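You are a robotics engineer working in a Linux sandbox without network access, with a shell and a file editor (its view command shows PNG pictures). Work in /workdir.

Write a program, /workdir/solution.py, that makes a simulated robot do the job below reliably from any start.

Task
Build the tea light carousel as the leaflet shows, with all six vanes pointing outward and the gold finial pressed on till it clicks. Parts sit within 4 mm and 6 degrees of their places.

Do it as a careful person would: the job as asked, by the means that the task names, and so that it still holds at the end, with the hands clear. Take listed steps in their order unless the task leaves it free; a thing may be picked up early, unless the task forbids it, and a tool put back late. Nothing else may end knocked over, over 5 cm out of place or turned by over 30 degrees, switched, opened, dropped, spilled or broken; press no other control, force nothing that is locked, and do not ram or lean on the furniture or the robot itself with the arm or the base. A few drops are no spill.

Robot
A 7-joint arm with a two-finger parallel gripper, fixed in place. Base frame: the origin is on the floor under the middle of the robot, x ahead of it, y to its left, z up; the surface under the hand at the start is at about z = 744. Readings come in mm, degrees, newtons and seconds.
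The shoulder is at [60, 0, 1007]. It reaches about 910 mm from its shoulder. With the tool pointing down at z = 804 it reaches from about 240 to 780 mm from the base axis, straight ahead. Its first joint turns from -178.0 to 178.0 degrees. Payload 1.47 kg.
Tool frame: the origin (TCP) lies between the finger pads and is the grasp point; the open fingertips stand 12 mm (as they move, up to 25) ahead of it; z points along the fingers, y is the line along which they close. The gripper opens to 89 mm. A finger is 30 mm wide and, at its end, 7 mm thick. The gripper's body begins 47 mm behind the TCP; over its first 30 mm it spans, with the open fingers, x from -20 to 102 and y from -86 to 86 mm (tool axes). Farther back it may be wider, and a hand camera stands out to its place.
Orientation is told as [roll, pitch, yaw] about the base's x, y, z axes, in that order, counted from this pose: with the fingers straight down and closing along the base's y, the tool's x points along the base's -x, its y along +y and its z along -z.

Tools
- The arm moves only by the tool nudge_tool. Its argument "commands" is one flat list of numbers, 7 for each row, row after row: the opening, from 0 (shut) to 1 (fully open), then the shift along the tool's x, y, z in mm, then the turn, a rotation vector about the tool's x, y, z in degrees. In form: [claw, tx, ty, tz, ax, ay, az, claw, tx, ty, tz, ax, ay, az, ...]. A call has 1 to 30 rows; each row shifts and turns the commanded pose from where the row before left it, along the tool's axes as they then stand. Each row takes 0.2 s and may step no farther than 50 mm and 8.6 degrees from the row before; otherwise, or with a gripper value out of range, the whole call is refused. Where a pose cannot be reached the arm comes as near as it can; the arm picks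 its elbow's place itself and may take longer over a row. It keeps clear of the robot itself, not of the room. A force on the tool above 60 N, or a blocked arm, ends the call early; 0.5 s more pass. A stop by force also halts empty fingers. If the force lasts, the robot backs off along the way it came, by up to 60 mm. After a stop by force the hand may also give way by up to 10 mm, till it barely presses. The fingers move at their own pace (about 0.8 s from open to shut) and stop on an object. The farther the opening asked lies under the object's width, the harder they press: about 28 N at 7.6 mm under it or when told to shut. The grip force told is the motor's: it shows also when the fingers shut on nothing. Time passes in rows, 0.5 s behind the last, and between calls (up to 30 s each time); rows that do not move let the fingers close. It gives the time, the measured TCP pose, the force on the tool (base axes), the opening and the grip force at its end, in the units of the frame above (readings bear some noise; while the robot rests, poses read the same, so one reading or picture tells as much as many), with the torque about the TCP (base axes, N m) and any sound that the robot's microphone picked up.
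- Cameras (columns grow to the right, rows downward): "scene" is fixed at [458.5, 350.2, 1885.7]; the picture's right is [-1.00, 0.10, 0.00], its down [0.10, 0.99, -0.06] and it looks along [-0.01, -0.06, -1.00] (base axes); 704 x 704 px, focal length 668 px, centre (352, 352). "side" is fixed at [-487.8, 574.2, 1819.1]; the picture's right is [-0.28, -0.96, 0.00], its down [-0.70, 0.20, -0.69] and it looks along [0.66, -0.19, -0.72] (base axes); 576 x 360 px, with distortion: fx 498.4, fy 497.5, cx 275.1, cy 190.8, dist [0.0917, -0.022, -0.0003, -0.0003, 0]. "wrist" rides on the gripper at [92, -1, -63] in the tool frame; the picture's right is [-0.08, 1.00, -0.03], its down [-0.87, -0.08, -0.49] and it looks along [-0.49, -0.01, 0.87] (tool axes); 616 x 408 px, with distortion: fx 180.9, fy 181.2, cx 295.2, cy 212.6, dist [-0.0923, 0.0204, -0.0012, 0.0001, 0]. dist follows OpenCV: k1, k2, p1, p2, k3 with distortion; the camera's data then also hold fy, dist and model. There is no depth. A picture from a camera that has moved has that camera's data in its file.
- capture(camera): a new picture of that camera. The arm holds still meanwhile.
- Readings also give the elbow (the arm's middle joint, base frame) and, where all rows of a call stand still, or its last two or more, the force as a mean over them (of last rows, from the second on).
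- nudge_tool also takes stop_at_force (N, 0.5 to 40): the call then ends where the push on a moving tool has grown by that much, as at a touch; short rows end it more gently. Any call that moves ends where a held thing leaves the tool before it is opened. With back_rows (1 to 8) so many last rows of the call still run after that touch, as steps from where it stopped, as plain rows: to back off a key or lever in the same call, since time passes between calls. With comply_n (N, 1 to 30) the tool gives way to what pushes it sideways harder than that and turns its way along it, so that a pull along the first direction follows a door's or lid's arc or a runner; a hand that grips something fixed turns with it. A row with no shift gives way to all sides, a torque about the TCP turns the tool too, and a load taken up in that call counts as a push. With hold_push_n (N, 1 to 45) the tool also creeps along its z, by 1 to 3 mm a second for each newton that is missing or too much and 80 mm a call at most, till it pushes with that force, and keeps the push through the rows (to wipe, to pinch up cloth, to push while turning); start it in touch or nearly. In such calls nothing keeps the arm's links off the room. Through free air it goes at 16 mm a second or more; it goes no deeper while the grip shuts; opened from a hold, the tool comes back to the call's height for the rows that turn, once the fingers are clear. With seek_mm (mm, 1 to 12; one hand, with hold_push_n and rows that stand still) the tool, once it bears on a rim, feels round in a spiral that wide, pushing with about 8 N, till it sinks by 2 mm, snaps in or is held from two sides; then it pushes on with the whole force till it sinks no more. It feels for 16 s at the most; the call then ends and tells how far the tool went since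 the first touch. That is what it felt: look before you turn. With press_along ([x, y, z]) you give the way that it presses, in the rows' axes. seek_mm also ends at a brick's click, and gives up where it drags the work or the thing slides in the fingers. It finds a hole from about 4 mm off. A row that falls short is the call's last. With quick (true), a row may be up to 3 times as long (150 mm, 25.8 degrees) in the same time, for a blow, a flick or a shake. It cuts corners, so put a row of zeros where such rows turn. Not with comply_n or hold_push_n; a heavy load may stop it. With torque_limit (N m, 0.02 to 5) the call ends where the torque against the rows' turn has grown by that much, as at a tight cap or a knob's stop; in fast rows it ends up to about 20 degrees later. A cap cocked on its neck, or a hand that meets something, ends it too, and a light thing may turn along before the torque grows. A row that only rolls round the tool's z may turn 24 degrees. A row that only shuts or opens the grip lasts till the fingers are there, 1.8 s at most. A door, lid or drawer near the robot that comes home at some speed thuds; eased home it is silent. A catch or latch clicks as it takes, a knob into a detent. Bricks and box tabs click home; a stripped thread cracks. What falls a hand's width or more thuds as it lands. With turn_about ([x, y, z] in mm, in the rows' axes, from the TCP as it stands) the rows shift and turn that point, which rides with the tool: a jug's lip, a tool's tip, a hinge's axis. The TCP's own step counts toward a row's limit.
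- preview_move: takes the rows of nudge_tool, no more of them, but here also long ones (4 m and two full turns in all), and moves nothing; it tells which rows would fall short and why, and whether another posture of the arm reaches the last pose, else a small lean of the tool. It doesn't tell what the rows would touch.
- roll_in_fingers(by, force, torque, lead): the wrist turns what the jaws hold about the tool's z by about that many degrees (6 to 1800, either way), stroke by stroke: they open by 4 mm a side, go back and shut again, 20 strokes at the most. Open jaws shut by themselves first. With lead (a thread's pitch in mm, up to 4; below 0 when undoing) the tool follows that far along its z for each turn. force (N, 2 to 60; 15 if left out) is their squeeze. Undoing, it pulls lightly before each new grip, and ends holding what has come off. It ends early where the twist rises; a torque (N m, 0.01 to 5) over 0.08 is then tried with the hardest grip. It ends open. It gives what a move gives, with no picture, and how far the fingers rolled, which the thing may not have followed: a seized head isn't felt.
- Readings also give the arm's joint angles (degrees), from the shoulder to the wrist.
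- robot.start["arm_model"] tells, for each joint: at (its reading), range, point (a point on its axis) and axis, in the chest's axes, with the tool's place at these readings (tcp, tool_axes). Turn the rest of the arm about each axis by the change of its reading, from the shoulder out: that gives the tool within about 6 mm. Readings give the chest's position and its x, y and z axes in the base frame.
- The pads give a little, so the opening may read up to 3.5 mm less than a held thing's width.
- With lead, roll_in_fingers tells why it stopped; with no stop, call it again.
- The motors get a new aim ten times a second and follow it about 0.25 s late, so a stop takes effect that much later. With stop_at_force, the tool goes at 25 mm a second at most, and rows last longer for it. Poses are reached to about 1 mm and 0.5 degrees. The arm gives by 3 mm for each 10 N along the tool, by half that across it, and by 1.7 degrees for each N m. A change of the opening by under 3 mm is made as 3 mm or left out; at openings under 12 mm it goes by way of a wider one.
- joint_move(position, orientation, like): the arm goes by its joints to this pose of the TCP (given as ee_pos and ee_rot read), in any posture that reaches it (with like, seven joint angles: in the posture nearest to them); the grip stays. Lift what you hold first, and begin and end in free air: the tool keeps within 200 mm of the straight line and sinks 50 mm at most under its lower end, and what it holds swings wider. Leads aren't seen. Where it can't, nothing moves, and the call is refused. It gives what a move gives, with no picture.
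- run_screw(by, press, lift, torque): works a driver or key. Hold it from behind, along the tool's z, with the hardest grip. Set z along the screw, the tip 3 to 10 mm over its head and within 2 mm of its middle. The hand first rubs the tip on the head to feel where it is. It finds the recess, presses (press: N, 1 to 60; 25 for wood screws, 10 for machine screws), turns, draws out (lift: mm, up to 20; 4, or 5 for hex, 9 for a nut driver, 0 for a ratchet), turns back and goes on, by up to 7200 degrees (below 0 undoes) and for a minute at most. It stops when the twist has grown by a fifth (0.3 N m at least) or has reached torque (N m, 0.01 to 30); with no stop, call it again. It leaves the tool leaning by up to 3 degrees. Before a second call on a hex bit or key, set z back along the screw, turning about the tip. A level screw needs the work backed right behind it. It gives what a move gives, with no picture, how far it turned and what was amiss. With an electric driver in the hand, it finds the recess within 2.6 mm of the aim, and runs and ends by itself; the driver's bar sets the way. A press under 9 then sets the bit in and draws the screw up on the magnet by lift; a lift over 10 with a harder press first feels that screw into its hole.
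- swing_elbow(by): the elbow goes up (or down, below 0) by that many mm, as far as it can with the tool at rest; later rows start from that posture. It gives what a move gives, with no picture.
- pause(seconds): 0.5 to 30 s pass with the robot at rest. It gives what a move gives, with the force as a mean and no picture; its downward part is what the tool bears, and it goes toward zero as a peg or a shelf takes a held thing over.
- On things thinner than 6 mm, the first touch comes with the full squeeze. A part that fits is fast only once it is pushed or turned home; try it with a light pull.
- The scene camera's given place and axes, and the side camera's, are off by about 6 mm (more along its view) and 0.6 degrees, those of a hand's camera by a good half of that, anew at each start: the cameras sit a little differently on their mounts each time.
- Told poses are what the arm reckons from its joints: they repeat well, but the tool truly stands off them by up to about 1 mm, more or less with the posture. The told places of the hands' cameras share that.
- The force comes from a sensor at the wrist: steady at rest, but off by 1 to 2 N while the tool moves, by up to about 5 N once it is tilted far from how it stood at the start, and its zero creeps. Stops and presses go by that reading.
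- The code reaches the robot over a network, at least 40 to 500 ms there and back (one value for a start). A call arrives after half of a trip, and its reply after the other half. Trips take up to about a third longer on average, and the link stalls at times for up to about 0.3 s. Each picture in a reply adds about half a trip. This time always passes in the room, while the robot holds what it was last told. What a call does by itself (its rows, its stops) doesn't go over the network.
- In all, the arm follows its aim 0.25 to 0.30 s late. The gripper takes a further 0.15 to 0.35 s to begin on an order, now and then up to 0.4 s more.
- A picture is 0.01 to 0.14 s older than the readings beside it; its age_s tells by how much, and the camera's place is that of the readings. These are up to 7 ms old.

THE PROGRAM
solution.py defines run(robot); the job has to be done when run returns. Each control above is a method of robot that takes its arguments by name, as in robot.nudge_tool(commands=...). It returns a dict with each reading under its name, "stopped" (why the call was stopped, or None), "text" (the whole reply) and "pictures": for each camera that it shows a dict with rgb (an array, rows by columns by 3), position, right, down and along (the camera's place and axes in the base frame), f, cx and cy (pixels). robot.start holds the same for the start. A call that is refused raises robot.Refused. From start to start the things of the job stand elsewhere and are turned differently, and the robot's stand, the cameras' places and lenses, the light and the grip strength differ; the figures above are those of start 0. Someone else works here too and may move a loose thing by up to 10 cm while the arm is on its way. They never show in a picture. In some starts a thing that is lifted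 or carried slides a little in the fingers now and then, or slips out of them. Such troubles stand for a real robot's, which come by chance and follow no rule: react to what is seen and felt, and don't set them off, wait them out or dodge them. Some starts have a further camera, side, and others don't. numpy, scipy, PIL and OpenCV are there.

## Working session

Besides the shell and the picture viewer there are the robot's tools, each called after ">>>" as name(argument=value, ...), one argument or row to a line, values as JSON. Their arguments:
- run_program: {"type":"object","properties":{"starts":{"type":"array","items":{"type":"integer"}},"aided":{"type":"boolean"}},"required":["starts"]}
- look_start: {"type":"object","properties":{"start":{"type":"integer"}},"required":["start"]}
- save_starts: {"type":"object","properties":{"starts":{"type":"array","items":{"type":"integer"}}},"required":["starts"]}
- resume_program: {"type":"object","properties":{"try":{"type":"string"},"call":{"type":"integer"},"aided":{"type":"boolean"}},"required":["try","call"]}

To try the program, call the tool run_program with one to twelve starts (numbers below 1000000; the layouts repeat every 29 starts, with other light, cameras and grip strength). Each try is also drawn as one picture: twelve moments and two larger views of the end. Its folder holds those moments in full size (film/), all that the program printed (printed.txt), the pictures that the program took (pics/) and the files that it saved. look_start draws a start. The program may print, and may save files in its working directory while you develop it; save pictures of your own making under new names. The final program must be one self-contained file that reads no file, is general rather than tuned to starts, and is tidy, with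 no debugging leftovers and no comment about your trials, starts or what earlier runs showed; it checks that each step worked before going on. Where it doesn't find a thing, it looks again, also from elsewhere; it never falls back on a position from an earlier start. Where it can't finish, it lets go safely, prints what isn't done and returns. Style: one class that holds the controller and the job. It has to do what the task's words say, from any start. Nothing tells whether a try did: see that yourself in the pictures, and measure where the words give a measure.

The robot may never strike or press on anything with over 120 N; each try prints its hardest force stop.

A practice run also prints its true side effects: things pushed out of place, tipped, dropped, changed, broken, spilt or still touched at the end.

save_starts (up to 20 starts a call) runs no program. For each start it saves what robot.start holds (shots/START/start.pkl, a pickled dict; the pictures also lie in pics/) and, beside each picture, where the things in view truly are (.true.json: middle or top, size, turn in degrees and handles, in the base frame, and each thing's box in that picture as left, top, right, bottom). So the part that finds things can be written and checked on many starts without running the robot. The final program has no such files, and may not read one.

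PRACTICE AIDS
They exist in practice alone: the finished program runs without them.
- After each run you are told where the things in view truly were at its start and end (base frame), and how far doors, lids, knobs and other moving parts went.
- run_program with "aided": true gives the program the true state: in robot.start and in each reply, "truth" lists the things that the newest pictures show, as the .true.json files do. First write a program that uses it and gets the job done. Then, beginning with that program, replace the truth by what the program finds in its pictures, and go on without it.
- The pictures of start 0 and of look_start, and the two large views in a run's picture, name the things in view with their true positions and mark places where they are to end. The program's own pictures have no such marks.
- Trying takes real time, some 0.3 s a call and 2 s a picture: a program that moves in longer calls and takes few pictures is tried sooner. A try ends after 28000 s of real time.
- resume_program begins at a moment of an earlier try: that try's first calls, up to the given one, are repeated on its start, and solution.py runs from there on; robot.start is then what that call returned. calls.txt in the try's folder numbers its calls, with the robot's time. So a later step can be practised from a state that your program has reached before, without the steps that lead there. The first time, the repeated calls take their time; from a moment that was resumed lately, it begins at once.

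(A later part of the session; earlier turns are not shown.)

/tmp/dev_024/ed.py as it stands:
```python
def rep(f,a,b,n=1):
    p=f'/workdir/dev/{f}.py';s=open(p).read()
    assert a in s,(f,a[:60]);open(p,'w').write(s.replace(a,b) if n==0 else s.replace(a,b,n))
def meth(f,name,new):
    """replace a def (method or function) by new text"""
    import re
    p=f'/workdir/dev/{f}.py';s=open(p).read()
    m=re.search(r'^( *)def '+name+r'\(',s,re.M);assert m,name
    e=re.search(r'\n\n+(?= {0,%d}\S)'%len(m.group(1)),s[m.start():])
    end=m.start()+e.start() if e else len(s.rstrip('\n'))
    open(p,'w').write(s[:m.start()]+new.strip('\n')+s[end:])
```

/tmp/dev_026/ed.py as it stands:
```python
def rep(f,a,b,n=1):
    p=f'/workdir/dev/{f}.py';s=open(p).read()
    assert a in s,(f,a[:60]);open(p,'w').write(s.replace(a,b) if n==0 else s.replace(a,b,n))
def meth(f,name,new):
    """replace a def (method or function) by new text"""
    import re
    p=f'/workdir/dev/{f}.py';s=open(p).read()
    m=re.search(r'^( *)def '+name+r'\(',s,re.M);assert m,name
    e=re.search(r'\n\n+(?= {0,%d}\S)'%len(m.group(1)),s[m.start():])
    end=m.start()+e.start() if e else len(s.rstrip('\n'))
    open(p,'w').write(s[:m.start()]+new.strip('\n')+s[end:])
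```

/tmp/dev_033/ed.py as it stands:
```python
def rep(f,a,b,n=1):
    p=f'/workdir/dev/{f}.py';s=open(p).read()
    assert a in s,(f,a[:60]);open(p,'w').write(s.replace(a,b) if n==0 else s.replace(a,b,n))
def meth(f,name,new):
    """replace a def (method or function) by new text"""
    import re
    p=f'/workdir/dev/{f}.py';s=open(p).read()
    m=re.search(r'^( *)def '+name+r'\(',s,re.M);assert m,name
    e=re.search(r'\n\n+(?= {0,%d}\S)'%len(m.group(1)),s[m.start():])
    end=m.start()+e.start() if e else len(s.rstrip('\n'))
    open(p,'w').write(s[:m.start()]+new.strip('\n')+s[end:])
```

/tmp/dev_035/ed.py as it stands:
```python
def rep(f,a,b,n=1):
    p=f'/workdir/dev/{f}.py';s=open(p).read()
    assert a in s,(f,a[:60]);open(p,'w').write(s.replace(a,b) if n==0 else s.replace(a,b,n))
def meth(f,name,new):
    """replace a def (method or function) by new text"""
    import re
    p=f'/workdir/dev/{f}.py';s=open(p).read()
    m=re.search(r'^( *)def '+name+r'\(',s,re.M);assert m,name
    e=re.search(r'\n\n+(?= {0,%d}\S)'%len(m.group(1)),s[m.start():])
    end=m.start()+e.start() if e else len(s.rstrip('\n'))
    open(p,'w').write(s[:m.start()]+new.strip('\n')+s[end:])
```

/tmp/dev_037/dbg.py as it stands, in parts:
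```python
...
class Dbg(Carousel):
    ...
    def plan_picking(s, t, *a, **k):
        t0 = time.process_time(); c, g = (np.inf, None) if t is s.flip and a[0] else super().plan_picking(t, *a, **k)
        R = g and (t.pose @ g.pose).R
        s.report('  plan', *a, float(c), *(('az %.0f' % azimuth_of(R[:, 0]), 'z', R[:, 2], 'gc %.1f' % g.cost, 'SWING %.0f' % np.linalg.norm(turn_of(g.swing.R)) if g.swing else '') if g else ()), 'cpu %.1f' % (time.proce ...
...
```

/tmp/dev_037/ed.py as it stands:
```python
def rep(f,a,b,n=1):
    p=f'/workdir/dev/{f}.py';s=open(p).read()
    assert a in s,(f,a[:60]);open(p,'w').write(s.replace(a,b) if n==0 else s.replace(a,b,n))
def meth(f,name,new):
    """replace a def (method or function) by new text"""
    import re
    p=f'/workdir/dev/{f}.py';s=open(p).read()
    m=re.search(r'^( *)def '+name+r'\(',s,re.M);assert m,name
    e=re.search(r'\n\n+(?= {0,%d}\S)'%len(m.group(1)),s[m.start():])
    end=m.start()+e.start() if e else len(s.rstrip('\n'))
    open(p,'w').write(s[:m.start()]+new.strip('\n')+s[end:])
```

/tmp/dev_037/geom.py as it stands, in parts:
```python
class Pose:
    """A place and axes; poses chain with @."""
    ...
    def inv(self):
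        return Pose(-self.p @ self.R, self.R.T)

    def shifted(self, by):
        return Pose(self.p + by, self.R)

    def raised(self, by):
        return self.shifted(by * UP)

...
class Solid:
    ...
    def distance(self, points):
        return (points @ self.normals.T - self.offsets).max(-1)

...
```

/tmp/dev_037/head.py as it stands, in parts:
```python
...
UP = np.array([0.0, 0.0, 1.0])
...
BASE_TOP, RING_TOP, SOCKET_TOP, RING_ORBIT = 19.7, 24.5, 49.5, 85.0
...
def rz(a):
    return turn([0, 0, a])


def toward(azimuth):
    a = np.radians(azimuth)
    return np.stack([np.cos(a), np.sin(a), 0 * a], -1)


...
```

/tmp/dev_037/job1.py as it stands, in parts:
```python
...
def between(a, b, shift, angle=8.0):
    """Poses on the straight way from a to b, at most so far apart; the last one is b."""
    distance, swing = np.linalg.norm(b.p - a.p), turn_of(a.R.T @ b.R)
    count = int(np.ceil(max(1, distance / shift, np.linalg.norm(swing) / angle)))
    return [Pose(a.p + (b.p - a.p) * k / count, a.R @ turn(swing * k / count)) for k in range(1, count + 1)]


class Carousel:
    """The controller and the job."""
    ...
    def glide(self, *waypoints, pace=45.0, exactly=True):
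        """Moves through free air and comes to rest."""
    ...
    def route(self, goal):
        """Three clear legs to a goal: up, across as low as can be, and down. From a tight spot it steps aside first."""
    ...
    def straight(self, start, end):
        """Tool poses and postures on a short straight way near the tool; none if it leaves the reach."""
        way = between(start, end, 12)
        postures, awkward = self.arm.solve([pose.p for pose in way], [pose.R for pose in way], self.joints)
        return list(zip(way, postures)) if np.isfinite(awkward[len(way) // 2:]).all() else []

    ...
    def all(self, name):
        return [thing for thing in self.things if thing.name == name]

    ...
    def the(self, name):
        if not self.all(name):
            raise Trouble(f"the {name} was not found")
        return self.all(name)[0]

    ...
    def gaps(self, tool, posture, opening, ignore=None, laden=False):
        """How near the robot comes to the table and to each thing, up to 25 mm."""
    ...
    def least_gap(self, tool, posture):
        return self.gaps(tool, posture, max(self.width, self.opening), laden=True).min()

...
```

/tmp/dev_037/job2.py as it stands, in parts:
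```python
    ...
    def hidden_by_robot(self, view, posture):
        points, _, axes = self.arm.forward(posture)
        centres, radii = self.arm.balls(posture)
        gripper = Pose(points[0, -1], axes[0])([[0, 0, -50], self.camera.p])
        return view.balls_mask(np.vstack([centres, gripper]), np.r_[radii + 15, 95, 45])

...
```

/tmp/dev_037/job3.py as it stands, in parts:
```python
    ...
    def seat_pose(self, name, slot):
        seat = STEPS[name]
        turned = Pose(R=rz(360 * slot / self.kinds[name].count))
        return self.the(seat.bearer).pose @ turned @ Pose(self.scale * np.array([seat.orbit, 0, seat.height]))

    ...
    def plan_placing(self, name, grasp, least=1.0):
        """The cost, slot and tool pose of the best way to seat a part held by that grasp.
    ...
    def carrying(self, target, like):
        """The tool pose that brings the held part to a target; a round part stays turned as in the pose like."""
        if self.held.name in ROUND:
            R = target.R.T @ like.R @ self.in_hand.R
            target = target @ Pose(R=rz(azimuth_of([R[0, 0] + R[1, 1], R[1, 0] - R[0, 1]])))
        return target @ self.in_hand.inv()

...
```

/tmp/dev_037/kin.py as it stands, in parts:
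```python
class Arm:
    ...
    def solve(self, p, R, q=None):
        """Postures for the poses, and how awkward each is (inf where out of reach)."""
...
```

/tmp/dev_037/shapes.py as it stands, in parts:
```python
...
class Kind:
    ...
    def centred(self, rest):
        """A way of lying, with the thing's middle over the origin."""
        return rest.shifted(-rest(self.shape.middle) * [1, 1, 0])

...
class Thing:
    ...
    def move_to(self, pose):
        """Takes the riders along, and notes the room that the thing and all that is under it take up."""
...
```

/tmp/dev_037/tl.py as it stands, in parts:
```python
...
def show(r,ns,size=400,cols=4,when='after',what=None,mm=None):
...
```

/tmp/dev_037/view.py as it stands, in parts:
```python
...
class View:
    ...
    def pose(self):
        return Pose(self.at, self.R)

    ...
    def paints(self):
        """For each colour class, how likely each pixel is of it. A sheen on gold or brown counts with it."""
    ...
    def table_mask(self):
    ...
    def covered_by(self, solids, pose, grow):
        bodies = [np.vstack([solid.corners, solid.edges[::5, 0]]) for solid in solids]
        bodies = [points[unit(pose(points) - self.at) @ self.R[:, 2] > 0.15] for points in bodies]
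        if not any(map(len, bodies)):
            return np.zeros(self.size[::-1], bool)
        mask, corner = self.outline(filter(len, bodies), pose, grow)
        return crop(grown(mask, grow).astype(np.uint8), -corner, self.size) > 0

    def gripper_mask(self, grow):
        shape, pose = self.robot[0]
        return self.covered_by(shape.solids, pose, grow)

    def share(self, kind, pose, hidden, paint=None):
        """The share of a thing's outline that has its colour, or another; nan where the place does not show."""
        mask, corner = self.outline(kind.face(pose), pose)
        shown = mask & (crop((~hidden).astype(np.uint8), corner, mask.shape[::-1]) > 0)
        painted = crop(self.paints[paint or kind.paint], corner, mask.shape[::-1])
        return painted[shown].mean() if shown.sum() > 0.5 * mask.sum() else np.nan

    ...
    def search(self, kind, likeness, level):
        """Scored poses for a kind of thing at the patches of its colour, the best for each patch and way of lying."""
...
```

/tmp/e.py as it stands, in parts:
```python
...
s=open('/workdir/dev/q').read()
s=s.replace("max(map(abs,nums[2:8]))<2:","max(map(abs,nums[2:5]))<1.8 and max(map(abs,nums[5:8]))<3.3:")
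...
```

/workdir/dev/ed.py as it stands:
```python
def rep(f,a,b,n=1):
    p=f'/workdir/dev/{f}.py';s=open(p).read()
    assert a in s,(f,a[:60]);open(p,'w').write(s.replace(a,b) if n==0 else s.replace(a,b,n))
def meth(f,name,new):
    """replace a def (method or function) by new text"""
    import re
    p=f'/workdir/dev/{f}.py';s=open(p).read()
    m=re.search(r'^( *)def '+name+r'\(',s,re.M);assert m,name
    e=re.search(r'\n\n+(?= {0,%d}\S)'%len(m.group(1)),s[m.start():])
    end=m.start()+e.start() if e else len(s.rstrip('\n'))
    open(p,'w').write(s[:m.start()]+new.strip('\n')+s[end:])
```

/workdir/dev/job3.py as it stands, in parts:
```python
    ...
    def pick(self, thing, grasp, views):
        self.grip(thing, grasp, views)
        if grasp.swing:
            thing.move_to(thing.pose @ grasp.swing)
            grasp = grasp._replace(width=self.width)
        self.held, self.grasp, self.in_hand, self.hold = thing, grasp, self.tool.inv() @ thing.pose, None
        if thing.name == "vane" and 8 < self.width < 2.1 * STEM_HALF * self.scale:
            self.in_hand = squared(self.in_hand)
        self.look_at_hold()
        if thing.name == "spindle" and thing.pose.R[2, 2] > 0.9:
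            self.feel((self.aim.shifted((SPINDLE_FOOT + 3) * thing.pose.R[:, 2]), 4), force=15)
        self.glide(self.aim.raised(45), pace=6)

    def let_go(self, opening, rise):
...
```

```bash
cd /workdir; sed -n 845,856p runs/037_start91/calls.txt | cut -c1-220; dev/x "
R=Run((37,91));j,v=R.at(846,'after')
b=j.the('base');print('base',b.pose.p,'level',j.level)
t=j.held;print(t.name,(j.tool@j.in_hand).p-b.pose.p,(j.tool@j.in_hand).R[:,0])
for x in j.things:
    if x.bearer: print(x.name,x.slot,x.pose.p-b.pose.p)
names=['table']+[x.name for x in j.things if x is not j.held]
def det(pose,q):
    load=(pose@j.in_hand)(t.kind.shape.edges[::2,0])
    out={}
    for x in j.things:
        if x is t: continue
        d=min(s.distance(x.pose.inv()(load)).min() for s in x.kind.shape.solids)
        if d<8: out[x.name+str(x.slot)]=round(d,1)
    g=j.gaps(pose,q,j.width)
    return out,{n:round(a,1) for n,a in zip(names,g) if a<8}, round(j.least_gap(pose,q),1)
for h in range(0,200,15):
    print(h,det(j.tool.raised(h),j.joints))
"
```

```text
845 1607.1 s nudge_tool
846 1607.3 s capture
847 1610.2 s nudge_tool
848 1615.3 s nudge_tool
849 1618.7 s nudge_tool
850 1621.8 s nudge_tool
851 1623.3 s nudge_tool
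852 1625.5 s nudge_tool
853 1625.7 s capture
854 1628.1 s nudge_tool
855 1628.3 s capture
856 1632.0 s nudge_tool
base [594.19 296.88 730.96] level 730.9018775504971
vane [-53.06  80.41  36.96] [ 1.   -0.04 -0.02]
hub 0 [ -0.25   2.14 192.26]
spindle 0 [ 0.12 -0.11 52.89]
vane 5 [-18.71   0.22 213.8 ]
vane 2 [ 19.42   4.08 213.59]
vane 1 [ 11.08 -13.78 213.79]
vane 3 [  8.86  20.14 213.7 ]
tea light 2 [-83.48   6.84  19.43]
tea light 3 [ -6.84 -83.48  19.42]
tea light 1 [ 6.85 83.48 19.41]
tea light 0 [83.48 -6.84 19.4 ]
tree 1 [12.28 32.6  65.08]
tree 2 [-31.84  11.8   65.29]
tree 3 [-11.04 -32.31  65.35]
tree 0 [ 33.08 -11.52  65.15]
finial 0 [ -0.23   2.3  207.83]
turntable 0 [ 0.6   0.13 59.4 ]
0 ({'baseNone': np.float64(-0.2), 'tea light1': np.float64(0.4)}, {}, np.float64(-17.2))
15 ({}, {}, np.float64(-17.2))
30 ({}, {}, np.float64(-17.2))
45 ({}, {}, np.float64(-17.2))
60 ({}, {}, np.float64(-17.2))
75 ({}, {}, np.float64(-17.2))
90 ({}, {}, np.float64(-17.2))
105 ({}, {}, np.float64(-17.2))
120 ({}, {}, np.float64(-17.2))
135 ({}, {}, np.float64(-17.2))
150 ({}, {}, np.float64(-17.2))
165 ({'vane3': np.float64(0.9)}, {}, np.float64(-10.7))
180 ({'vane3': np.float64(-1.0)}, {}, np.float64(-1.6))
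195 ({'vane3': np.float64(7.5)}, {}, np.float64(9.4))
```

```bash
cd /workdir; cat > /tmp/a1.py <<'E'
R=Run((37,91));j,v=R.at(846,'after')
t=j.held;b=j.the('base')
j2,_=R.at(853,'before')
j.aim=j.tool=j.tool.raised(45); j.joints=j.arm.solve(j.tool.p,j.tool.R,j.joints)[0][0]
held_as = j.grasp._replace(pose=j.in_hand.inv(), short=j.grasp.short + 1)
_, slot, planned = j.plan_placing('vane', held_as, least=0.1)
goal=j.carrying(j.seat_pose('vane',slot)@Pose((13+40)*UP),planned)
print(slot,goal.p,j2.tool.p)
names=['table']+[x.name+str(x.slot) for x in j.things if x is not j.held]
def det(pose,q):
    load=(pose@j.in_hand)(t.kind.shape.edges[::2,0])
    out={}
    for x in j.things:
        if x is t: continue
        d=min(s.distance(x.pose.inv()(load)).min() for s in x.kind.shape.solids)
        if d<8: out[x.name+str(x.slot)]=round(float(d),1)
    g=j.gaps(pose,q,j.width)
    return out,{n:round(float(a),1) for n,a in zip(names,g) if a<8}, round(j.least_gap(pose,q),1)
up,across,down=j.route(goal)
for nm,leg in (('up',up),('ac',across),('dn',down)):
    for p,q in leg:
        d=det(p,q)
        if nm!='ac' or d[2]<20: print(nm,p.p-b.pose.p,d)
E
dev/x "exec(open('/tmp/a1.py').read())"
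```

```text
4 [ 577.73  323.06 1021.52] [ 528.33  289.04 1022.21]
up [-43.68  92.2  102.65] ({}, {}, np.float64(-17.2))
up [-43.68  92.2  140.84] ({}, {}, np.float64(-17.2))
up [-43.68  92.2  179.02] ({}, {}, np.float64(-17.2))
up [-43.68  92.2  217.21] ({'vane3': 5.4}, {}, np.float64(-13.7))
up [-44.09  91.72 255.18] ({}, {}, np.float64(12.0))
up [-48.48  86.37 290.6 ] ({}, {}, np.int64(25))
up [-53.52  80.13 324.62] ({}, {}, np.int64(25))
up [-58.86  73.34 357.29] ({}, {}, np.int64(25))
dn [-16.46  26.18 290.56] ({}, {}, np.float64(8.5))
dn [-16.46  26.18 330.25] ({}, {}, np.int64(25))
dn [-16.46  26.18 369.94] ({}, {}, np.int64(25))
```

```bash
cd /workdir; cat dev/geom.py; cat dev/t14.py; cat dev/t13.py
```

```text
class Pose:
    """A place and axes; poses chain with @."""

    def __init__(self, p=(0, 0, 0), R=None):
        self.p = np.array(p, float)
        self.R = np.eye(3) if R is None else np.array(R, float)

    def __matmul__(self, other):
        return Pose(self.p + self.R @ other.p, self.R @ other.R)

    def __call__(self, points):
        return np.asarray(points, float) @ self.R.T + self.p

    def inv(self):
        return Pose(-self.p @ self.R, self.R.T)

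    def shifted(self, by):
        return Pose(self.p + by, self.R)

    def raised(self, by):
        return self.shifted(by * UP)

    def twisted(self, twist):
        """Shifted by twist[:3] and turned about its own place by twist[3:], in outer axes."""
        return Pose(self.p + twist[:3], turn(twist[3:]) @ self.R)


class Solid:
    """A convex body lofted through polygons, with points along its edges."""

    def __init__(self, rings, paint, pitch=2.0, mark=False):
        rings = np.array(rings, float)
        self.rings, self.paint, self.pitch, self.mark = rings, paint, pitch, mark
        self.corners = rings.reshape(-1, 3)
        self.middle = middle = self.corners.mean(0)
        self.radius = np.linalg.norm(self.corners - middle, axis=1).max()
        after = np.roll(rings, -1, 1)

        def outward(normals, at):
            return unit(normals) * np.sign(((at - middle) * normals).sum(-1, keepdims=True))

        sides = outward(np.cross(after[1:] - rings[:-1], rings[1:] - after[:-1]), rings[:-1])
        ends = rings[[0, -1]]
        caps = outward(np.cross(ends, np.roll(ends, -1, 1)).sum(1), ends[:, 0])
        self.normals = np.vstack([sides.reshape(-1, 3), caps])
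        self.offsets = (self.normals * np.vstack([rings[:-1].reshape(-1, 3), ends[:, 0]])).sum(1)
        tiers = np.concatenate([np.broadcast_to(caps[0], sides[:1].shape), sides,
                                np.broadcast_to(caps[1], sides[:1].shape)])
        around = np.stack([rings, after, tiers[:-1], tiers[1:]], 2)
        along = np.stack([rings[:-1], rings[1:], sides, np.roll(sides, 1, 1)], 2)
        if mark:
            edges = around[-1][:, [0, 1, 3, 3]]
        else:
            edges = np.vstack([around.reshape(-1, 4, 3), along.reshape(-1, 4, 3)])
        counts = np.maximum(1, (np.linalg.norm(edges[:, 1] - edges[:, 0], axis=1) / pitch + 0.437).astype(int))
        share = np.concatenate([(np.arange(n) + 0.5) / n for n in counts])[:, None]
        a, b, left, right = np.repeat(edges, counts, 0).transpose(1, 0, 2)
        self.edges = np.stack([a + share * (b - a), unit(b - a), left, right], 1)

    def placed(self, pose):
        return Solid(pose(self.rings), self.paint, self.pitch, self.mark)

    def distance(self, points):
        return (points @ self.normals.T - self.offsets).max(-1)

    def hides(self, points, eye, grow):
        """Which points this body, grown by so much, hides from the eye."""
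        start = points @ self.normals.T - self.offsets - grow
        slope = (eye - points) @ self.normals.T
        at = -start / np.where(np.abs(slope) < 1e-9, 1e-9, slope)
        enters = np.where(slope <= -1e-9, at, 0).max(1, initial=0)
        leaves = np.where(slope > -1e-9, at, 1).min(1, initial=1)
        return enters < leaves


def lathe(profile, paint, at=(0, 0), sides=None, **more):
    """A round body from (radius, height) pairs."""
    sides = sides or int(np.clip(10 * np.sqrt(max(r for r, _ in profile)) + 0.37, 16, 96))
    circle = toward(np.arange(sides) * 360 / sides)
    return Solid([r * circle + [at[0], at[1], z] for r, z in profile], paint, **more)


def prism(outline, low, high, paint, **more):
    return Solid([[(x, y, z) for x, y in outline] for z in (low, high)], paint, **more)


def box(xs, ys, zs, paint, **more):
    return prism([(xs[0], ys[0]), (xs[1], ys[0]), (xs[1], ys[1]), (xs[0], ys[1])], *zs, paint, **more)


def round_hole(radius, z, at=(0, 0)):
    return lathe([(radius, z - 0.1), (radius, z)], "hole", at, mark=True)


def square_hole(x, half, z):
    return box((x - half, x + half), (-half, half), (z - 0.1, z), "hole", mark=True)


class Shape:
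    """A union of convex bodies, with the rims of its holes as marks. Edges count up to span from its axis."""

    def __init__(self, parts, scale=1.0, creases=True, span=np.inf):
        self.parts = [Solid(s.rings * scale, s.paint, s.pitch * scale, s.mark) for s in parts]
        self.solids = [s for s in self.parts if not s.mark]
        edges = np.vstack([s.edges for s in self.parts])
        paints = np.concatenate([[s.paint] * len(s.edges) for s in self.parts])
        near = np.hypot(*edges[:, 0, :2].T) < span
        self.edges, self.paints = edges[near], paints[near]
        fold = (self.edges[:, 2] * self.edges[:, 3]).sum(1)
        self.sharp = creases & (fold < 0.82) | (self.paints == "hole")
        self.corners = np.vstack([s.corners for s in self.solids])
        self.middle = (self.corners.min(0) + self.corners.max(0)) / 2
        self.radius = np.linalg.norm(self.corners - self.middle, axis=1).max()

    def hides(self, points, eye, grow):
        hidden, rays = np.zeros(len(points), bool), unit(points - eye)
        for solid in self.solids:
            to_middle = solid.middle - eye
            ask = ~hidden & (to_middle @ to_middle - (rays @ to_middle) ** 2 < (solid.radius + 2 * abs(grow)) ** 2)
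            if ask.any():
                hidden[ask] = solid.hides(points[ask], eye, grow)
        return hidden

    def seen_edges(self, pose, view, blockers=(), among=True):
        """Indices of the edge points that show as lines in the view."""
        eye = pose.inv()(view.at)
        facing = ((eye - self.edges[:, :1]) * self.edges[:, 2:]).sum(2) > 0
        index = np.flatnonzero(among & np.where(self.sharp, facing.any(1), facing[:, 0] != facing[:, 1]))
        index = index[view.shows(pose(self.edges[index, 0]))]
        index = index[~self.hides(self.edges[index, 0], eye, -0.12)]
        for shape, place in blockers:
            local = place.inv()
            index = index[~shape.hides((local @ pose)(self.edges[index, 0]), local(view.at), 1.2)]
        return index
def vane_scenes(runs='03[45]'):
    """the state when the first vane is about to be taken"""
    for d in sorted(sum((glob.glob('/workdir/runs/%s_*'%r) for r in runs.split()),[])):
        r,s=map(int,d.split('/')[-1].split('_start'))
        ns=[int(l.split()[0]) for l in open(d+'/printed.txt') if '===== vane' in l]
        if not ns: continue
        R=Run((r,s));j,v=R.at(max(k for k in R.L if k<=ns[0]),'after',cls=Carousel);j.calibrated=True
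        yield r,s,j
def fan(j,k):
    hub=j.the('hub');out=unit((hub.pose.p-j.arm.shoulder)*[1,1,0])
    for t in sorted(j.loose('vane'),key=lambda t:-j.reach_to(t))[:k]:
        slot=max(j.free_slots('vane'),key=lambda s:j.seat_pose('vane',s).p@out);t.move_to(j.seat_pose('vane',slot));t.bearer,t.slot=hub,slot;hub.riders.append(t)
def scatter(j,t,rng,rests=(0,1),by=100,tight=None):
    p0=t.middle.copy()
    for _ in range(3000):
        p=Pose([*(p0[:2]+by*rng.random()**.5*toward(rng.uniform(0,360))[:2]),j.level],rz(rng.uniform(0,360)))@t.kind.centred(t.kind.rests[rng.choice(rests)])
        r=j.room_around(t,p(t.kind.shape.edges[::3,0])).min()
        if 0<r<(tight or 1e9) and np.hypot(*(p.p-j.arm.shoulder)[:2])<830: t.move_to(p);return True
def scenes(r,s,ns,c,mm=200,size=300):
    R=Run((r,s));ims=[]
    for n0 in ns:
        n=min(n for n,e in R.L.items() if n>=n0 and e['cam']=='scene');j,v=R.at(n,'after');p=np.array([*c,j.level])
        im=overlay(v,[(t.kind.shape,t.pose) for t in j.loose('vane')],v.project(p),mm*v.pixels_per_mm(p),size);cv2.putText(im,f'{s} {n}',(3,14),0,0.5,(0,255,255));ims.append(im)
    return ims
Carousel.restore=Dbg.restore;Carousel.report=lambda *a:None
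def drags(runs='02[3-9] 03[4-9]'):
    for d in sorted(sum((glob.glob('/workdir/runs/%s_*'%r) for r in runs.split()),[])):
        r,s=map(int,d.split('/')[-1].split('_start'));last=None
        for l in open(d+'/printed.txt'):
            if ' DRAG ' in l:
                n=int(l.split()[0]);p=np.array(l.split('[')[1].split(']')[0].split(),float)
                if last is not None and np.linalg.norm(p-last)<5: continue
                last=p;R=Run((r,s));j,v=R.at(max(k for k in R.L if k<=n),'after',cls=Carousel);j.calibrated=True
                yield r,s,n,j,min(j.things,key=lambda t:np.linalg.norm(t.pose.p-p))
def why(j,t):
    G=[sp for g in j.grasps(t.name,t.pose) for sp in j.spins(t.name,g)];P=[t.pose@g.pose for g in G];A=[above(p,65) for p in P]
    q,aw=j.arm.solve([p.p for p in P],[p.R for p in P]);q2,aw2=j.arm.solve([p.p for p in A],[p.R for p in A]);names=['table']+[x.name+('*' if x.bearer else '') for x in j.things if x is not t]
    ok=np.flatnonzero(np.isfinite(aw+aw2));C=Counter();bestgap=-99
    for i in ok:
        g=j.gaps(P[i],q[i],G[i].opening,t)
        if g[0]<1: C['table']+=1;continue
        g=np.minimum(g,j.gaps(A[i],q2[i],G[i].opening,t));C['+'.join(sorted({names[k] for k in np.flatnonzero(g<1)})) or 'FREE']+=1;bestgap=max(bestgap,g.min())
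    return '%d/%d'%(len(ok),len(G)),dict(C.most_common(4)),round(float(bestgap),1)
def topview(j,t,extra=(),size=250,mm=220):
    im=np.full((size,size,3),40,np.uint8);k=size/2/mm;c=t.middle[:2];px=lambda p:np.round((np.asarray(p)[...,:2]-c)*[k,-k]+size/2).astype(np.int32)
    for x in sorted(j.things,key=lambda x:x.middle[2]*(x.name!='leaflet')):
        for so in x.kind.shape.solids: cv2.fillConvexPoly(im,cv2.convexHull(px(x.pose(so.corners))),(0,255,255) if x is t else [0.7*a for a in COL.get(so.paint,(99,99,99))])
    for i,p in enumerate(extra):
        for so in t.kind.shape.solids: cv2.polylines(im,[cv2.convexHull(px(p(so.corners)))],True,[(0,255,0),(255,255,255),(255,0,255)][i%3])
    cv2.line(im,px(c+150*unit(j.arm.shoulder[:2]-c)).tolist(),px(j.arm.shoulder).tolist(),(200,200,200));return im
def pushview(j,t,label,size=250,mm=200):
    t0=time.time()
    try: path=j.best_push(t);res=j.result
    except Trouble: path=None
    t0=time.time()-t0
    im=topview(j,t,[res] if path else [],size,mm);k=size/2/mm;c=t.middle[:2];px=lambda p:np.round((np.asarray(p)[...,:2]-c)*[k,-k]+size/2).astype(np.int32)
    for so in t.kind.shape.solids: cv2.fillConvexPoly(im,cv2.convexHull(px(t.pose(so.corners))),(0,255,255))
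    for p in path or (): cv2.polylines(im,[px(p([(-15,-6.5,24),(15,-6.5,24),(15,6.5,24),(-15,6.5,24)]))],True,(255,255,255))
    cv2.putText(im,f'{label} {path and j.can_grip_at(t,res)} {t0:.0f}s',(3,14),0,0.5,(0,255,0));return im
```

```bash
cd /workdir; cat > /tmp/e1.py <<'E'
exec(open('/workdir/dev/ed.py').read())
rep('job3','''        self.glide(self.aim.raised(45), pace=6)
''','''        self.glide(*self.way_out(), pace=6)

    def way_out(self):
        """Waypoints that lift the held part. From under the turntable or the vanes it is drawn out sideways."""
        load = self.in_hand(self.held.kind.shape.edges[::3, 0])
        built = [thing for thing in self.things if thing.bearer]
        roofs = [thing for thing in built if thing.name in ("turntable", "vane") and thing.pose.p[2] > self.held.middle[2]]

        def is_open(pose):
            return all(roof.distance(pose(load), np.zeros(len(load)), 8) >= 8 for roof in roofs)

        def scraping(way):
            poses = [pose for a, b in zip([self.aim, *way], way) for pose in between(a, b, 4)]
            points = np.array([pose(load) for pose in poses])
            gaps = [solid.distance(thing.pose.inv()(points)).min(1) for thing in built for solid in thing.kind.shape.solids]
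            gaps += [self.gaps(pose, self.joints, self.width) for pose in poses]
            return (np.minimum(np.concatenate(gaps) - 4, 0) ** 2).sum() + len(poses)

        ways = []
        for height, azimuth in () if is_open(self.aim) else product((45, 30, 20, 12, 5), range(0, 360, 20)):
            start = self.aim.raised(height)
            ends = [pose for pose in between(start, start.shifted(200 * toward(azimuth)), 10) if is_open(pose)]
            if ends and self.straight(start, ends[0]):
                ways.append([start, ends[0], ends[0].raised(45 - height)])
        return min(ways, key=scraping, default=[self.aim.raised(45)])
''')
E
python3 /tmp/e1.py; cat > dev/t15.py <<'E'
exec(open('/workdir/dev/t13.py').read());exec(open('/workdir/dev/t14.py').read())
def true_gap(j,t,pts):
    return min((min(s.distance(x.pose.inv()(pts)).min() for s in x.kind.shape.solids[(x.name=='base'):]),x.name) for x in j.things if x is not t)
def on_base(j,t,rng):
    b=j.the('base')
    for _ in range(3000):
        rest=t.kind.rests[rng.choice([k for k,r in enumerate(t.kind.rests) if r.p[2]<25])]
        c=b.pose.p+100*rng.random()**.5*toward(rng.uniform(0,360))+BASE_TOP*j.scale*UP
        p=Pose(c,rz(rng.uniform(0,360)))@t.kind.centred(rest)
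        if true_gap(j,t,p(t.kind.shape.edges[::2,0]))[0]>0: t.move_to(p);return True
def try_out(j,t):
    j.held=None
    g=j.plan_picking(t,False)[1]
    if not g: return 'nograsp'
    j.aim=j.tool=t.pose@g.pose;j.joints=j.arm.solve(j.tool.p,j.tool.R)[0][0];j.width=g.width
    if g.swing: t.move_to(t.pose@g.swing)
    j.held,j.grasp,j.in_hand=t,g,j.tool.inv()@t.pose
    t0=time.time();way=j.way_out();t0=time.time()-t0
    def worst(way):
        P=[p for a,b in zip([j.aim,*way],[*way,way[-1].raised(200)]) for p in between(a,b,2)][3:]
        return min(true_gap(j,t,(p@j.in_hand)(t.kind.shape.edges[::2,0])) for p in P),min(j.gaps(p,j.joints,j.width).min() for p in P[::3])
    (a,n),h=worst(way);(a0,n0),_=worst([j.aim.raised(45)]);j.held=None
    return 'straight %.1f %s | out %.1f %s hand %.1f rise %.0f aside %.0f cpu %.1f'%(a0,n0,a,n,h,way[0].p[2]-j.aim.p[2],np.hypot(*(way[-1].p-j.aim.p)[:2]),t0)
E
dev/x "
exec(open('/workdir/dev/t15.py').read())
R=Run((37,91));j,v=R.at(846,'after');j.aim=j.tool
print([w.p-j.aim.p for w in j.way_out()])
rng=np.random.default_rng(1)
for r,s,j in vane_scenes('034'):
    k=rng.integers(0,6);fan(j,k);t=j.loose('vane')[0]
    for _ in range(2):
        on_base(j,t,rng);print(s,k,round(np.hypot(*(t.pose.p-j.the('base').pose.p)[:2])),try_out(j,t))
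"
```

```text
[array([ 0.,  0., 30.]), array([-30.64,  25.71,  30.  ]), array([-30.64,  25.71,  45.  ])]
45 2 96 straight -1.0 vane | out 4.4 base hand 6.8 rise 30 aside 48 cpu 11.5
45 2 26 nograsp
48 0 117 straight -7.1 hub | out 6.3 tea light hand 13.9 rise 20 aside 38 cpu 7.6
48 0 114 straight 5.1 base | out 5.1 base hand 8.9 rise 45 aside 0 cpu 0.0
58 2 124 straight 6.7 tea light | out 6.7 tea light hand 15.6 rise 45 aside 0 cpu 0.0
58 2 64 nograsp
63 0 73 straight -7.7 hub | out -7.7 base hand 3.7 rise 12 aside 90 cpu 10.8
63 0 53 straight -1.8 turntable | out 2.7 turntable hand 6.0 rise 12 aside 20 cpu 8.1
64 4 57 nograsp
64 4 79 nograsp
65 5 116 nograsp
65 5 141 straight -0.9 vane | out 5.2 tea light hand 5.8 rise 5 aside 30 cpu 3.5
66 1 37 nograsp
66 1 115 straight -7.6 tree | out 3.9 turntable hand 11.2 rise 30 aside 40 cpu 10.3
67 3 24 nograsp
67 3 34 nograsp
68 0 76 straight -7.3 hub | out 2.0 base hand 9.8 rise 20 aside 48 cpu 10.0
68 0 89 straight 10.5 rack | out 10.5 rack hand 9.6 rise 45 aside 0 cpu 0.0
69 5 62 nograsp
69 5 32 nograsp
70 5 43 nograsp
70 5 127 nograsp
71 4 142 straight -2.9 turntable | out 6.5 tea light hand 14.3 rise 20 aside 20 cpu 5.5
71 4 88 nograsp
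```

```bash
cd /workdir; python3 -c "
exec(open('/workdir/dev/ed.py').read())
rep('job3','built = [thing for thing in self.things if thing.bearer]\n        roofs','built = [thing for thing in self.things if thing.bearer or thing.riders]\n        roofs')
"; cat dev/slips; dev/slips 1 | cut -c1-150 | tail -60
```

```text
#!/usr/bin/env python3
import glob,re,sys
lo=int(sys.argv[1]) if sys.argv[1:] else 0
for d in sorted(glob.glob('/workdir/runs/*')):
    if int(d.split('/')[-1][:3])<lo: continue
    try: L=open(d+'/printed.txt').read().split('\n')
    except: continue
    C={}
    for l in open(d+'/calls.txt'):
        m=re.match(r'\s*(\d+)',l)
        if m: C[int(m.group(1))]=l.strip()
    g=None;sim=False;picks=0
    for i,l in enumerate(L):
        m=re.match(r'(\d+) (\d+)s +fingers (\S+) (\S+) (\S+)',l)
        if m and float(m.group(5))>1.2: g=(int(m.group(1)),int(m.group(2)));sim=False;picks+=1
        if 'SIMDROP' in l: sim=True
        m=re.match(r'(?:  ! )?(\d+) ',l)
        if m: n=int(m.group(1))
        if 'left the fingers' in l and not sim: print(d.split('/')[-1],l.split('the ')[1].split(' left')[0],'pick',picks,'grip',g,'n',n,C.get(n,'')[:50])
011_start4 tea light pick 1 grip (43, 83) n 44 44 85.8 s nudge_tool
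015_start6 tree pick 7 grip (170, 316) n 173 173 322.6 s nudge_tool
020_start6 hub pick 11 grip (287, 527) n 290 290 532.7 s nudge_tool
020_start6 vane pick 19 grip (489, 894) n 491 491 896.4 s nudge_tool
021_start11 vane pick 14 grip (422, 716) n 423 423 715.6 s capture
021_start11 vane pick 19 grip (610, 1062) n 615 615 1070.7 s nudge_tool
022_start13 vane pick 16 grip (561, 1089) n 563 563 1091.8 s nudge_tool
022_start13 vane pick 20 grip (658, 1270) n 661 661 1276.2 s nudge_tool
022_start16 tea light pick 2 grip (74, 157) n 76 76 160.4 s nudge_tool
022_start16 tree pick 9 grip (270, 542) n 273 273 548.1 s nudge_tool
022_start16 vane pick 15 grip (440, 894) n 451 451 914.8 s nudge_tool
023_start18 vane pick 6 grip (166, 276) n 186 186 311.2 s nudge_tool
023_start18 vane pick 15 grip (418, 722) n 420 420 724.3 s nudge_tool
024_start29 tea light pick 6 grip (163, 280) n 165 165 282.5 s nudge_tool
024_start34 tea light pick 2 grip (49, 90) n 51 51 92.3 s nudge_tool
024_start34 tea light pick 5 grip (119, 200) n 121 121 201.9 s nudge_tool
025_start33 tea light pick 7 grip (143, 273) n 143 143 272.7 s nudge_tool
026_start33 tea light pick 5 grip (153, 286) n 153 153 286.3 s nudge_tool
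027_start47 tree pick 7 grip (202, 343) n 204 204 345.6 s nudge_tool
027_start48 tea light pick 4 grip (123, 231) n 130 130 245.6 s nudge_tool
027_start58 vane pick 18 grip (499, 855) n 502 502 860.5 s nudge_tool
027_start63 tea light pick 2 grip (62, 131) n 64 64 132.9 s nudge_tool
034_start71 vane pick 14 grip (430, 766) n 433 433 775.2 s nudge_tool
034_start71 vane pick 19 grip (572, 1013) n 575 575 1018.1 s nudge_tool
035_start76 hub pick 11 grip (319, 532) n 322 322 536.3 s nudge_tool
035_start88 tea light pick 2 grip (63, 113) n 70 70 124.7 s nudge_tool
035_start89 tea light pick 4 grip (130, 210) n 176 176 285.5 s nudge_tool
035_start90 vane pick 20 grip (580, 1001) n 583 583 1009.7 s nudge_tool
035_start90 vane pick 20 grip (580, 1001) n 583 583 1009.7 s nudge_tool
035_start91 vane pick 17 grip (486, 909) n 489 489 916.7 s nudge_tool
036_start64 vane pick 3 grip (92, 166) n 97 97 183.2 s nudge_tool
036_start64 vane pick 4 grip (117, 215) n 122 122 236.2 s nudge_tool
036_start90 vane pick 2 grip (53, 98) n 57 57 104.5 s nudge_tool
036_start90 vane pick 2 grip (53, 98) n 57 57 104.5 s nudge_tool
036_start91 vane pick 1 grip (37, 74) n 43 43 87.3 s nudge_tool
036_start91 vane pick 1 grip (37, 74) n 43 43 87.3 s nudge_tool
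037_start100 tree pick 10 grip (301, 574) n 304 304 581.9 s nudge_tool
037_start88 tree pick 8 grip (247, 430) n 250 250 437.1 s nudge_tool
037_start91 vane pick 16 grip (457, 861) n 460 460 868.8 s nudge_tool
037_start93 finial pick 12 grip (355, 754) n 358 358 760.6 s nudge_tool
037_start93 vane pick 16 grip (455, 963) n 459 459 976.4 s nudge_tool
037_start93 vane pick 16 grip (455, 963) n 459 459 976.4 s nudge_tool
037_start98 vane pick 15 grip (417, 781) n 424 424 797.0 s nudge_tool
037_start98 vane pick 15 grip (417, 781) n 424 424 797.0 s nudge_tool
037_start98 vane pick 19 grip (520, 983) n 529 529 1000.0 s nudge_tool
037_start99 turntable pick 6 grip (177, 323) n 179 179 325.5 s nudge_tool
```

```bash
cd /workdir; dev/w 37 91 457 520 | head -30; dev/x "
R=Run((37,91));ns=[n for n,e in R.L.items() if n>460 and e['by']=='overviews'][:7];print(ns)
ims=[]
for n in ns[:6]:
    j,v=R.at(n,'before');k=j.kinds['vane'];p=np.array([580,375,765.])
    like=v.paints['wood']*j.unexplained(v,k)
    c,h=v.project(p),min(110*v.pixels_per_mm(p),300)
    a=overlay(v,[],c,h,250);w=copy.copy(v);w.rgb=np.dstack([255*like,255*like,255*like+120*~j.unexplained(v,k)]).astype(np.float32)
    ims.append(np.vstack([a,overlay(w,[],c,h,250)]))
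    for lv in (0,25):
        print(n,lv,[(round(s,2),q.p.round()) for s,q in sorted(v.search(k,like,j.level+lv),key=lambda e:-e[0]) if np.linalg.norm(q.p-p)<120][:2])
cv2.imwrite('v/a.png',np.hstack(ims))
"
```

```text
457 fingers 0.0 10.8 28.1 F [-0.5, -0.4, 0.6]
458 inhand False [0.09 0.01 0.62] [-1.09 -0.18 0.19]
! 460 stopped in row 18: the held thing left the tool ['heard: thud'] [-0.7, -0.3, 0.4]
vane (5 to go): the vane left the fingers.
464 feel True off [-1.15 -1.25 -1.4 ] F [-0.8, -0.3, 0.0]
482 survey {}
482 ===== vane
482 plan True inf cpu 0.0
482 plan False inf cpu 1.0
488 recognise vane {} False 0.31 [678. 387. 737.] [0. 0. 0.] 0.17
vane (5 to go): a vane is not where it was seen.
489 feel True off [-0.3 -0.49 0.41] F [-0.9, -0.1, 0.1]
502 survey {}
502 ===== vane
502 plan True 7.22 az 35 z [-0.03 -0.02 -1. ] gc 1.4 cpu 0.8
509 recognise vane {} True 0.991 [422. 421. 762.] [-0.41 -0.1 -0.01] 0.999
509 plan True 7.31 az 35 z [-0.03 -0.02 -1. ] gc 1.4 cpu 0.9
512 feel True off [ 0.14 0.17 -0.15] F [-0.7, 0.1, 0.2]
513 fingers 0.0 10.8 27.5 F [-0.9, 0.1, 0.4]
520 inhand True [-0.07 0.15 0.45] [-1.06 -3.54 0. ] [-0.24 0.32] 0.78
[467, 470, 473, 475, 480, 482, 493]
467 0 [(0.32, array([485., 394., 737.]))]
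467 25 [(0.31, array([480., 386., 762.]))]
470 0 [(0.31, array([485., 394., 737.]))]
470 25 [(0.31, array([480., 386., 762.]))]
473 0 [(0.32, array([539., 360., 749.])), (0.3, array([538., 354., 747.]))]
473 25 []
475 0 []
475 25 []
480 0 [(0.46, array([541., 375., 762.])), (0.41, array([550., 356., 738.]))]
480 25 [(0.44, array([543., 379., 772.])), (0.44, array([541., 373., 763.]))]
482 0 [(0.47, array([677., 387., 737.])), (0.37, array([619., 326., 749.]))]
482 25 [(0.3, array([567., 344., 774.])), (0.27, array([570., 340., 772.]))]
```

View /workdir/v/a.png

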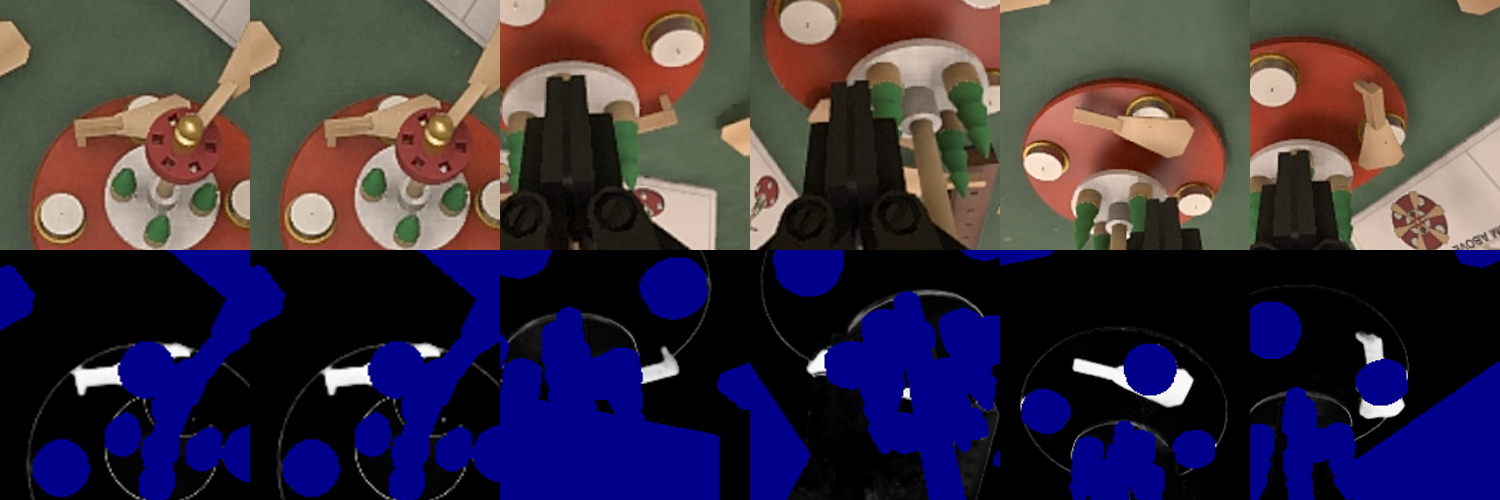

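```bash
cd /workdir; cat > /tmp/a2.py <<'E'
old=Carousel.unexplained
def new(self, view, kind, but=None):
        free = np.ones(view.size[::-1], bool)
        for thing in self.things:
            solids, grow = thing.kind.shape.solids, 2
            flat = thing.name in ("base", "turntable", "hub", "rack", "block") or thing.name == "tea light" and thing.bearer
            if flat and thing.kind.paint != kind.paint:
                solids, grow = [solid for solid in solids if kind.paint == "gold" and solid.paint in ("gold", "wood")], 1
            if thing is not but:
                free &= ~view.covered_by(solids, thing.pose, grow)
        return free
res={}
for d in sorted(glob.glob('/workdir/runs/03[457]_*'))[int(sys.argv[-1] if 0 else os.environ['H'])::2]:
    r,s=map(int,d.split('/')[-1].split('_start'));R=Run((r,s))
    ns=[n for n,e in R.L.items() if e['by']=='overviews' and any(t[3] is not None for t in e['before']['things'])][:8]
    for n in ns:
        j,v=R.at(n,'before');ja,_=R.at(n,'after');hidden=j.hidden_by_robot(v,j.joints) if R.L[n]['cam']=='scene' else v.gripper_mask(3)
        out=[]
        for name in ('vane','finial','tree','hub'):
            k=ja.kinds[name];sc=[]
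            for f in (old,new):
                F=v.search(k,v.paints[k.paint]*~hidden*v.table_mask()*f(ja,v,k),ja.level)
                sc.append(max([x for x,_ in F],default=0))
            if sc[1]>sc[0]+0.03 and sc[1]>0.3: out.append((name,round(sc[0],2),round(sc[1],2),len(ja.all(name))))
        print(r,s,n,R.L[n]['cam'],out) if out else print('.',end='')
E
(H=0 dev/x "exec(open('/tmp/a2.py').read())" > /tmp/o0 2>&1 & H=1 dev/x "exec(open('/tmp/a2.py').read())" > /tmp/o1 2>&1; wait); cat /tmp/o0 /tmp/o1
```

```text
............................37 91 467 scene [('vane', 0.32, 0.59, 5)]
37 91 470 scene [('vane', 0.31, 0.59, 5)]
..37 91 480 wrist [('vane', 0.46, 0.77, 5)]
37 91 482 wrist [('vane', 0.3, 0.64, 6)]
37 91 493 scene [('vane', 0.32, 0.59, 5)]
............................
```

```bash
cd /workdir; cat > /tmp/e2.py <<'E'
exec(open('/workdir/dev/ed.py').read())
meth('job2','unexplained','''
    def unexplained(self, view, kind, but=None):
        """The mask of a picture without the known things, save for flat ones on which a thing of a kind would show."""
        free = np.ones(view.size[::-1], bool)
        for thing in self.things:
            solids, grow = thing.kind.shape.solids, 2
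            flat = thing.name in ("base", "turntable", "hub", "rack", "block") or thing.name == "tea light" and thing.bearer
            if flat and thing.kind.paint != kind.paint:
                solids, grow = [solid for solid in solids if kind.paint == "gold" and solid.paint in ("gold", "wood")], 1
            if thing is not but:
                free &= ~view.covered_by(solids, thing.pose, grow)
        return free
''')
E
python3 /tmp/e2.py; cat > /tmp/a3.py <<'E'
import collections
S=collections.defaultdict(list)
def before(j,v,t,hidden):
    d=np.linalg.norm(t.middle-v.at)
    for o in j.things:
        if o is not t.bearer and o is not t and np.linalg.norm(o.middle-v.at)<d and o.name!='base': hidden=hidden|v.covered_by(o.kind.shape.solids,o.pose,1)
    return hidden
for d in sorted(glob.glob('/workdir/runs/03[457]_*')):
    r,s=map(int,d.split('/')[-1].split('_start'));R=Run((r,s))
    ns=[n for n,e in R.L.items() if e['by']=='overviews' and any(t[3] is not None for t in e['before']['things'])][:6]+[n for n,e in R.L.items() if e['by']=='spindle_lean']
    for n in ns:
        j,v=R.at(n,'before');hidden=j.hidden_by_robot(v,j.joints) if R.L[n]['cam']=='scene' else v.gripper_mask(3)
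        for t in j.things:
            if t.bearer and t.name in('tree','tea light','vane'):
                x=v.share(t.kind,t.pose,before(j,v,t,hidden));S[R.L[n]['by'],R.L[n]['cam'],t.name].append((x,r,s,n,t.slot))
for k,L in S.items():
    ok=sorted(e for e in L if e[0]==e[0]);print(k,len(L),len(ok),np.percentile([e[0] for e in ok],[5,25,50]),[(round(float(e[0]),2),*e[1:]) for e in ok[:9]])
E
dev/x "exec(open('/tmp/a3.py').read())"
```

```text
('overviews', 'scene', 'vane') 77 77 [0.72 0.89 0.91] [(0.68, 35, 76, 554, 3), (0.68, 35, 76, 540, 3), (0.69, 35, 76, 570, 3), (0.72, 35, 76, 554, 1), (0.72, 35, 76, 540, 1), (0.73, 35, 76, 570, 1), (0.78, 34, 71, 584, 0), (0.79, 35, 76, 540, 4), (0.79, 35, 76, 570, 4)]
('overviews', 'scene', 'tea light') 184 152 [0.77 0.84 0.88] [(0.19, 37, 91, 470, 1), (0.19, 37, 91, 467, 1), (0.7, 35, 90, 523, 1), (0.71, 35, 90, 591, 1), (0.75, 35, 72, 178, 1), (0.76, 34, 69, 340, 1), (0.76, 34, 67, 171, 1), (0.77, 35, 77, 546, 0), (0.77, 34, 67, 171, 3)]
('overviews', 'scene', 'tree') 144 82 [0.5  0.6  0.67] [(0.46, 35, 74, 565, 0), (0.47, 35, 74, 581, 0), (0.48, 34, 70, 456, 2), (0.49, 35, 77, 546, 2), (0.5, 34, 70, 456, 0), (0.5, 35, 76, 328, 1), (0.51, 34, 70, 456, 3), (0.54, 35, 76, 328, 0), (0.57, 35, 76, 540, 3)]
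('spindle_lean', 'wrist', 'vane') 480 402 [0.64 0.8  0.88] [(0.38, 37, 99, 618, 5), (0.39, 37, 99, 632, 5), (0.49, 35, 76, 649, 5), (0.5, 35, 76, 663, 5), (0.54, 37, 99, 621, 5), (0.54, 37, 99, 635, 5), (0.55, 37, 76, 589, 0), (0.59, 37, 76, 606, 0), (0.59, 37, 76, 592, 0)]
('spindle_lean', 'wrist', 'tea light') 320 168 [0.56 0.67 0.79] [(0.28, 37, 98, 696, 1), (0.39, 37, 98, 710, 1), (0.49, 35, 73, 579, 3), (0.49, 37, 98, 699, 0), (0.49, 35, 90, 684, 1), (0.5, 37, 91, 928, 0), (0.53, 37, 98, 713, 0), (0.55, 35, 73, 593, 3), (0.56, 37, 98, 696, 0)]
('spindle_lean', 'wrist', 'tree') 320 115 [0.32 0.49 0.57] [(0.22, 35, 74, 648, 2), (0.22, 35, 72, 616, 2), (0.24, 35, 89, 645, 2), (0.29, 37, 76, 606, 2), (0.29, 35, 74, 645, 0), (0.3, 35, 89, 648, 3), (0.32, 37, 96, 611, 1), (0.34, 35, 89, 648, 2), (0.35, 35, 89, 645, 0)]
('overviews', 'wrist', 'tea light') 18 13 [0.55 0.8  0.82] [(0.19, 37, 91, 480, 1), (0.79, 37, 91, 473, 2), (0.79, 35, 91, 542, 2), (0.8, 35, 91, 542, 3), (0.8, 37, 91, 473, 3), (0.8, 35, 88, 88, 0), (0.82, 37, 91, 475, 0), (0.86, 35, 91, 542, 0), (0.87, 37, 91, 473, 0)]Traceback (most recent call last):
  File "<string>", line 2, in <module>
    exec(open('/tmp/a3.py').read())
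    ~~~~^^^^^^^^^^^^^^^^^^^^^^^^^^^
  File "<string>", line 17, in <module>
    return _quantile_unchecked(
        a, q, axis, out, overwrite_input, method, keepdims, weights)
    return _ureduce(a,
                    func=_quantile_ureduce_func,
    ...<5 lines>...
                    overwrite_input=overwrite_input,
                    method=method)
    r = func(a, **kwargs)
    result = _quantile(arr,
                       quantiles=q,
    ...<2 lines>...
                       out=out,
                       weights=wgt)
    slices_having_nans = np.isnan(arr[-1, ...])
                                  ~~~^^^^^^^^^
IndexError: index -1 is out of bounds for axis 0 with size 0
```

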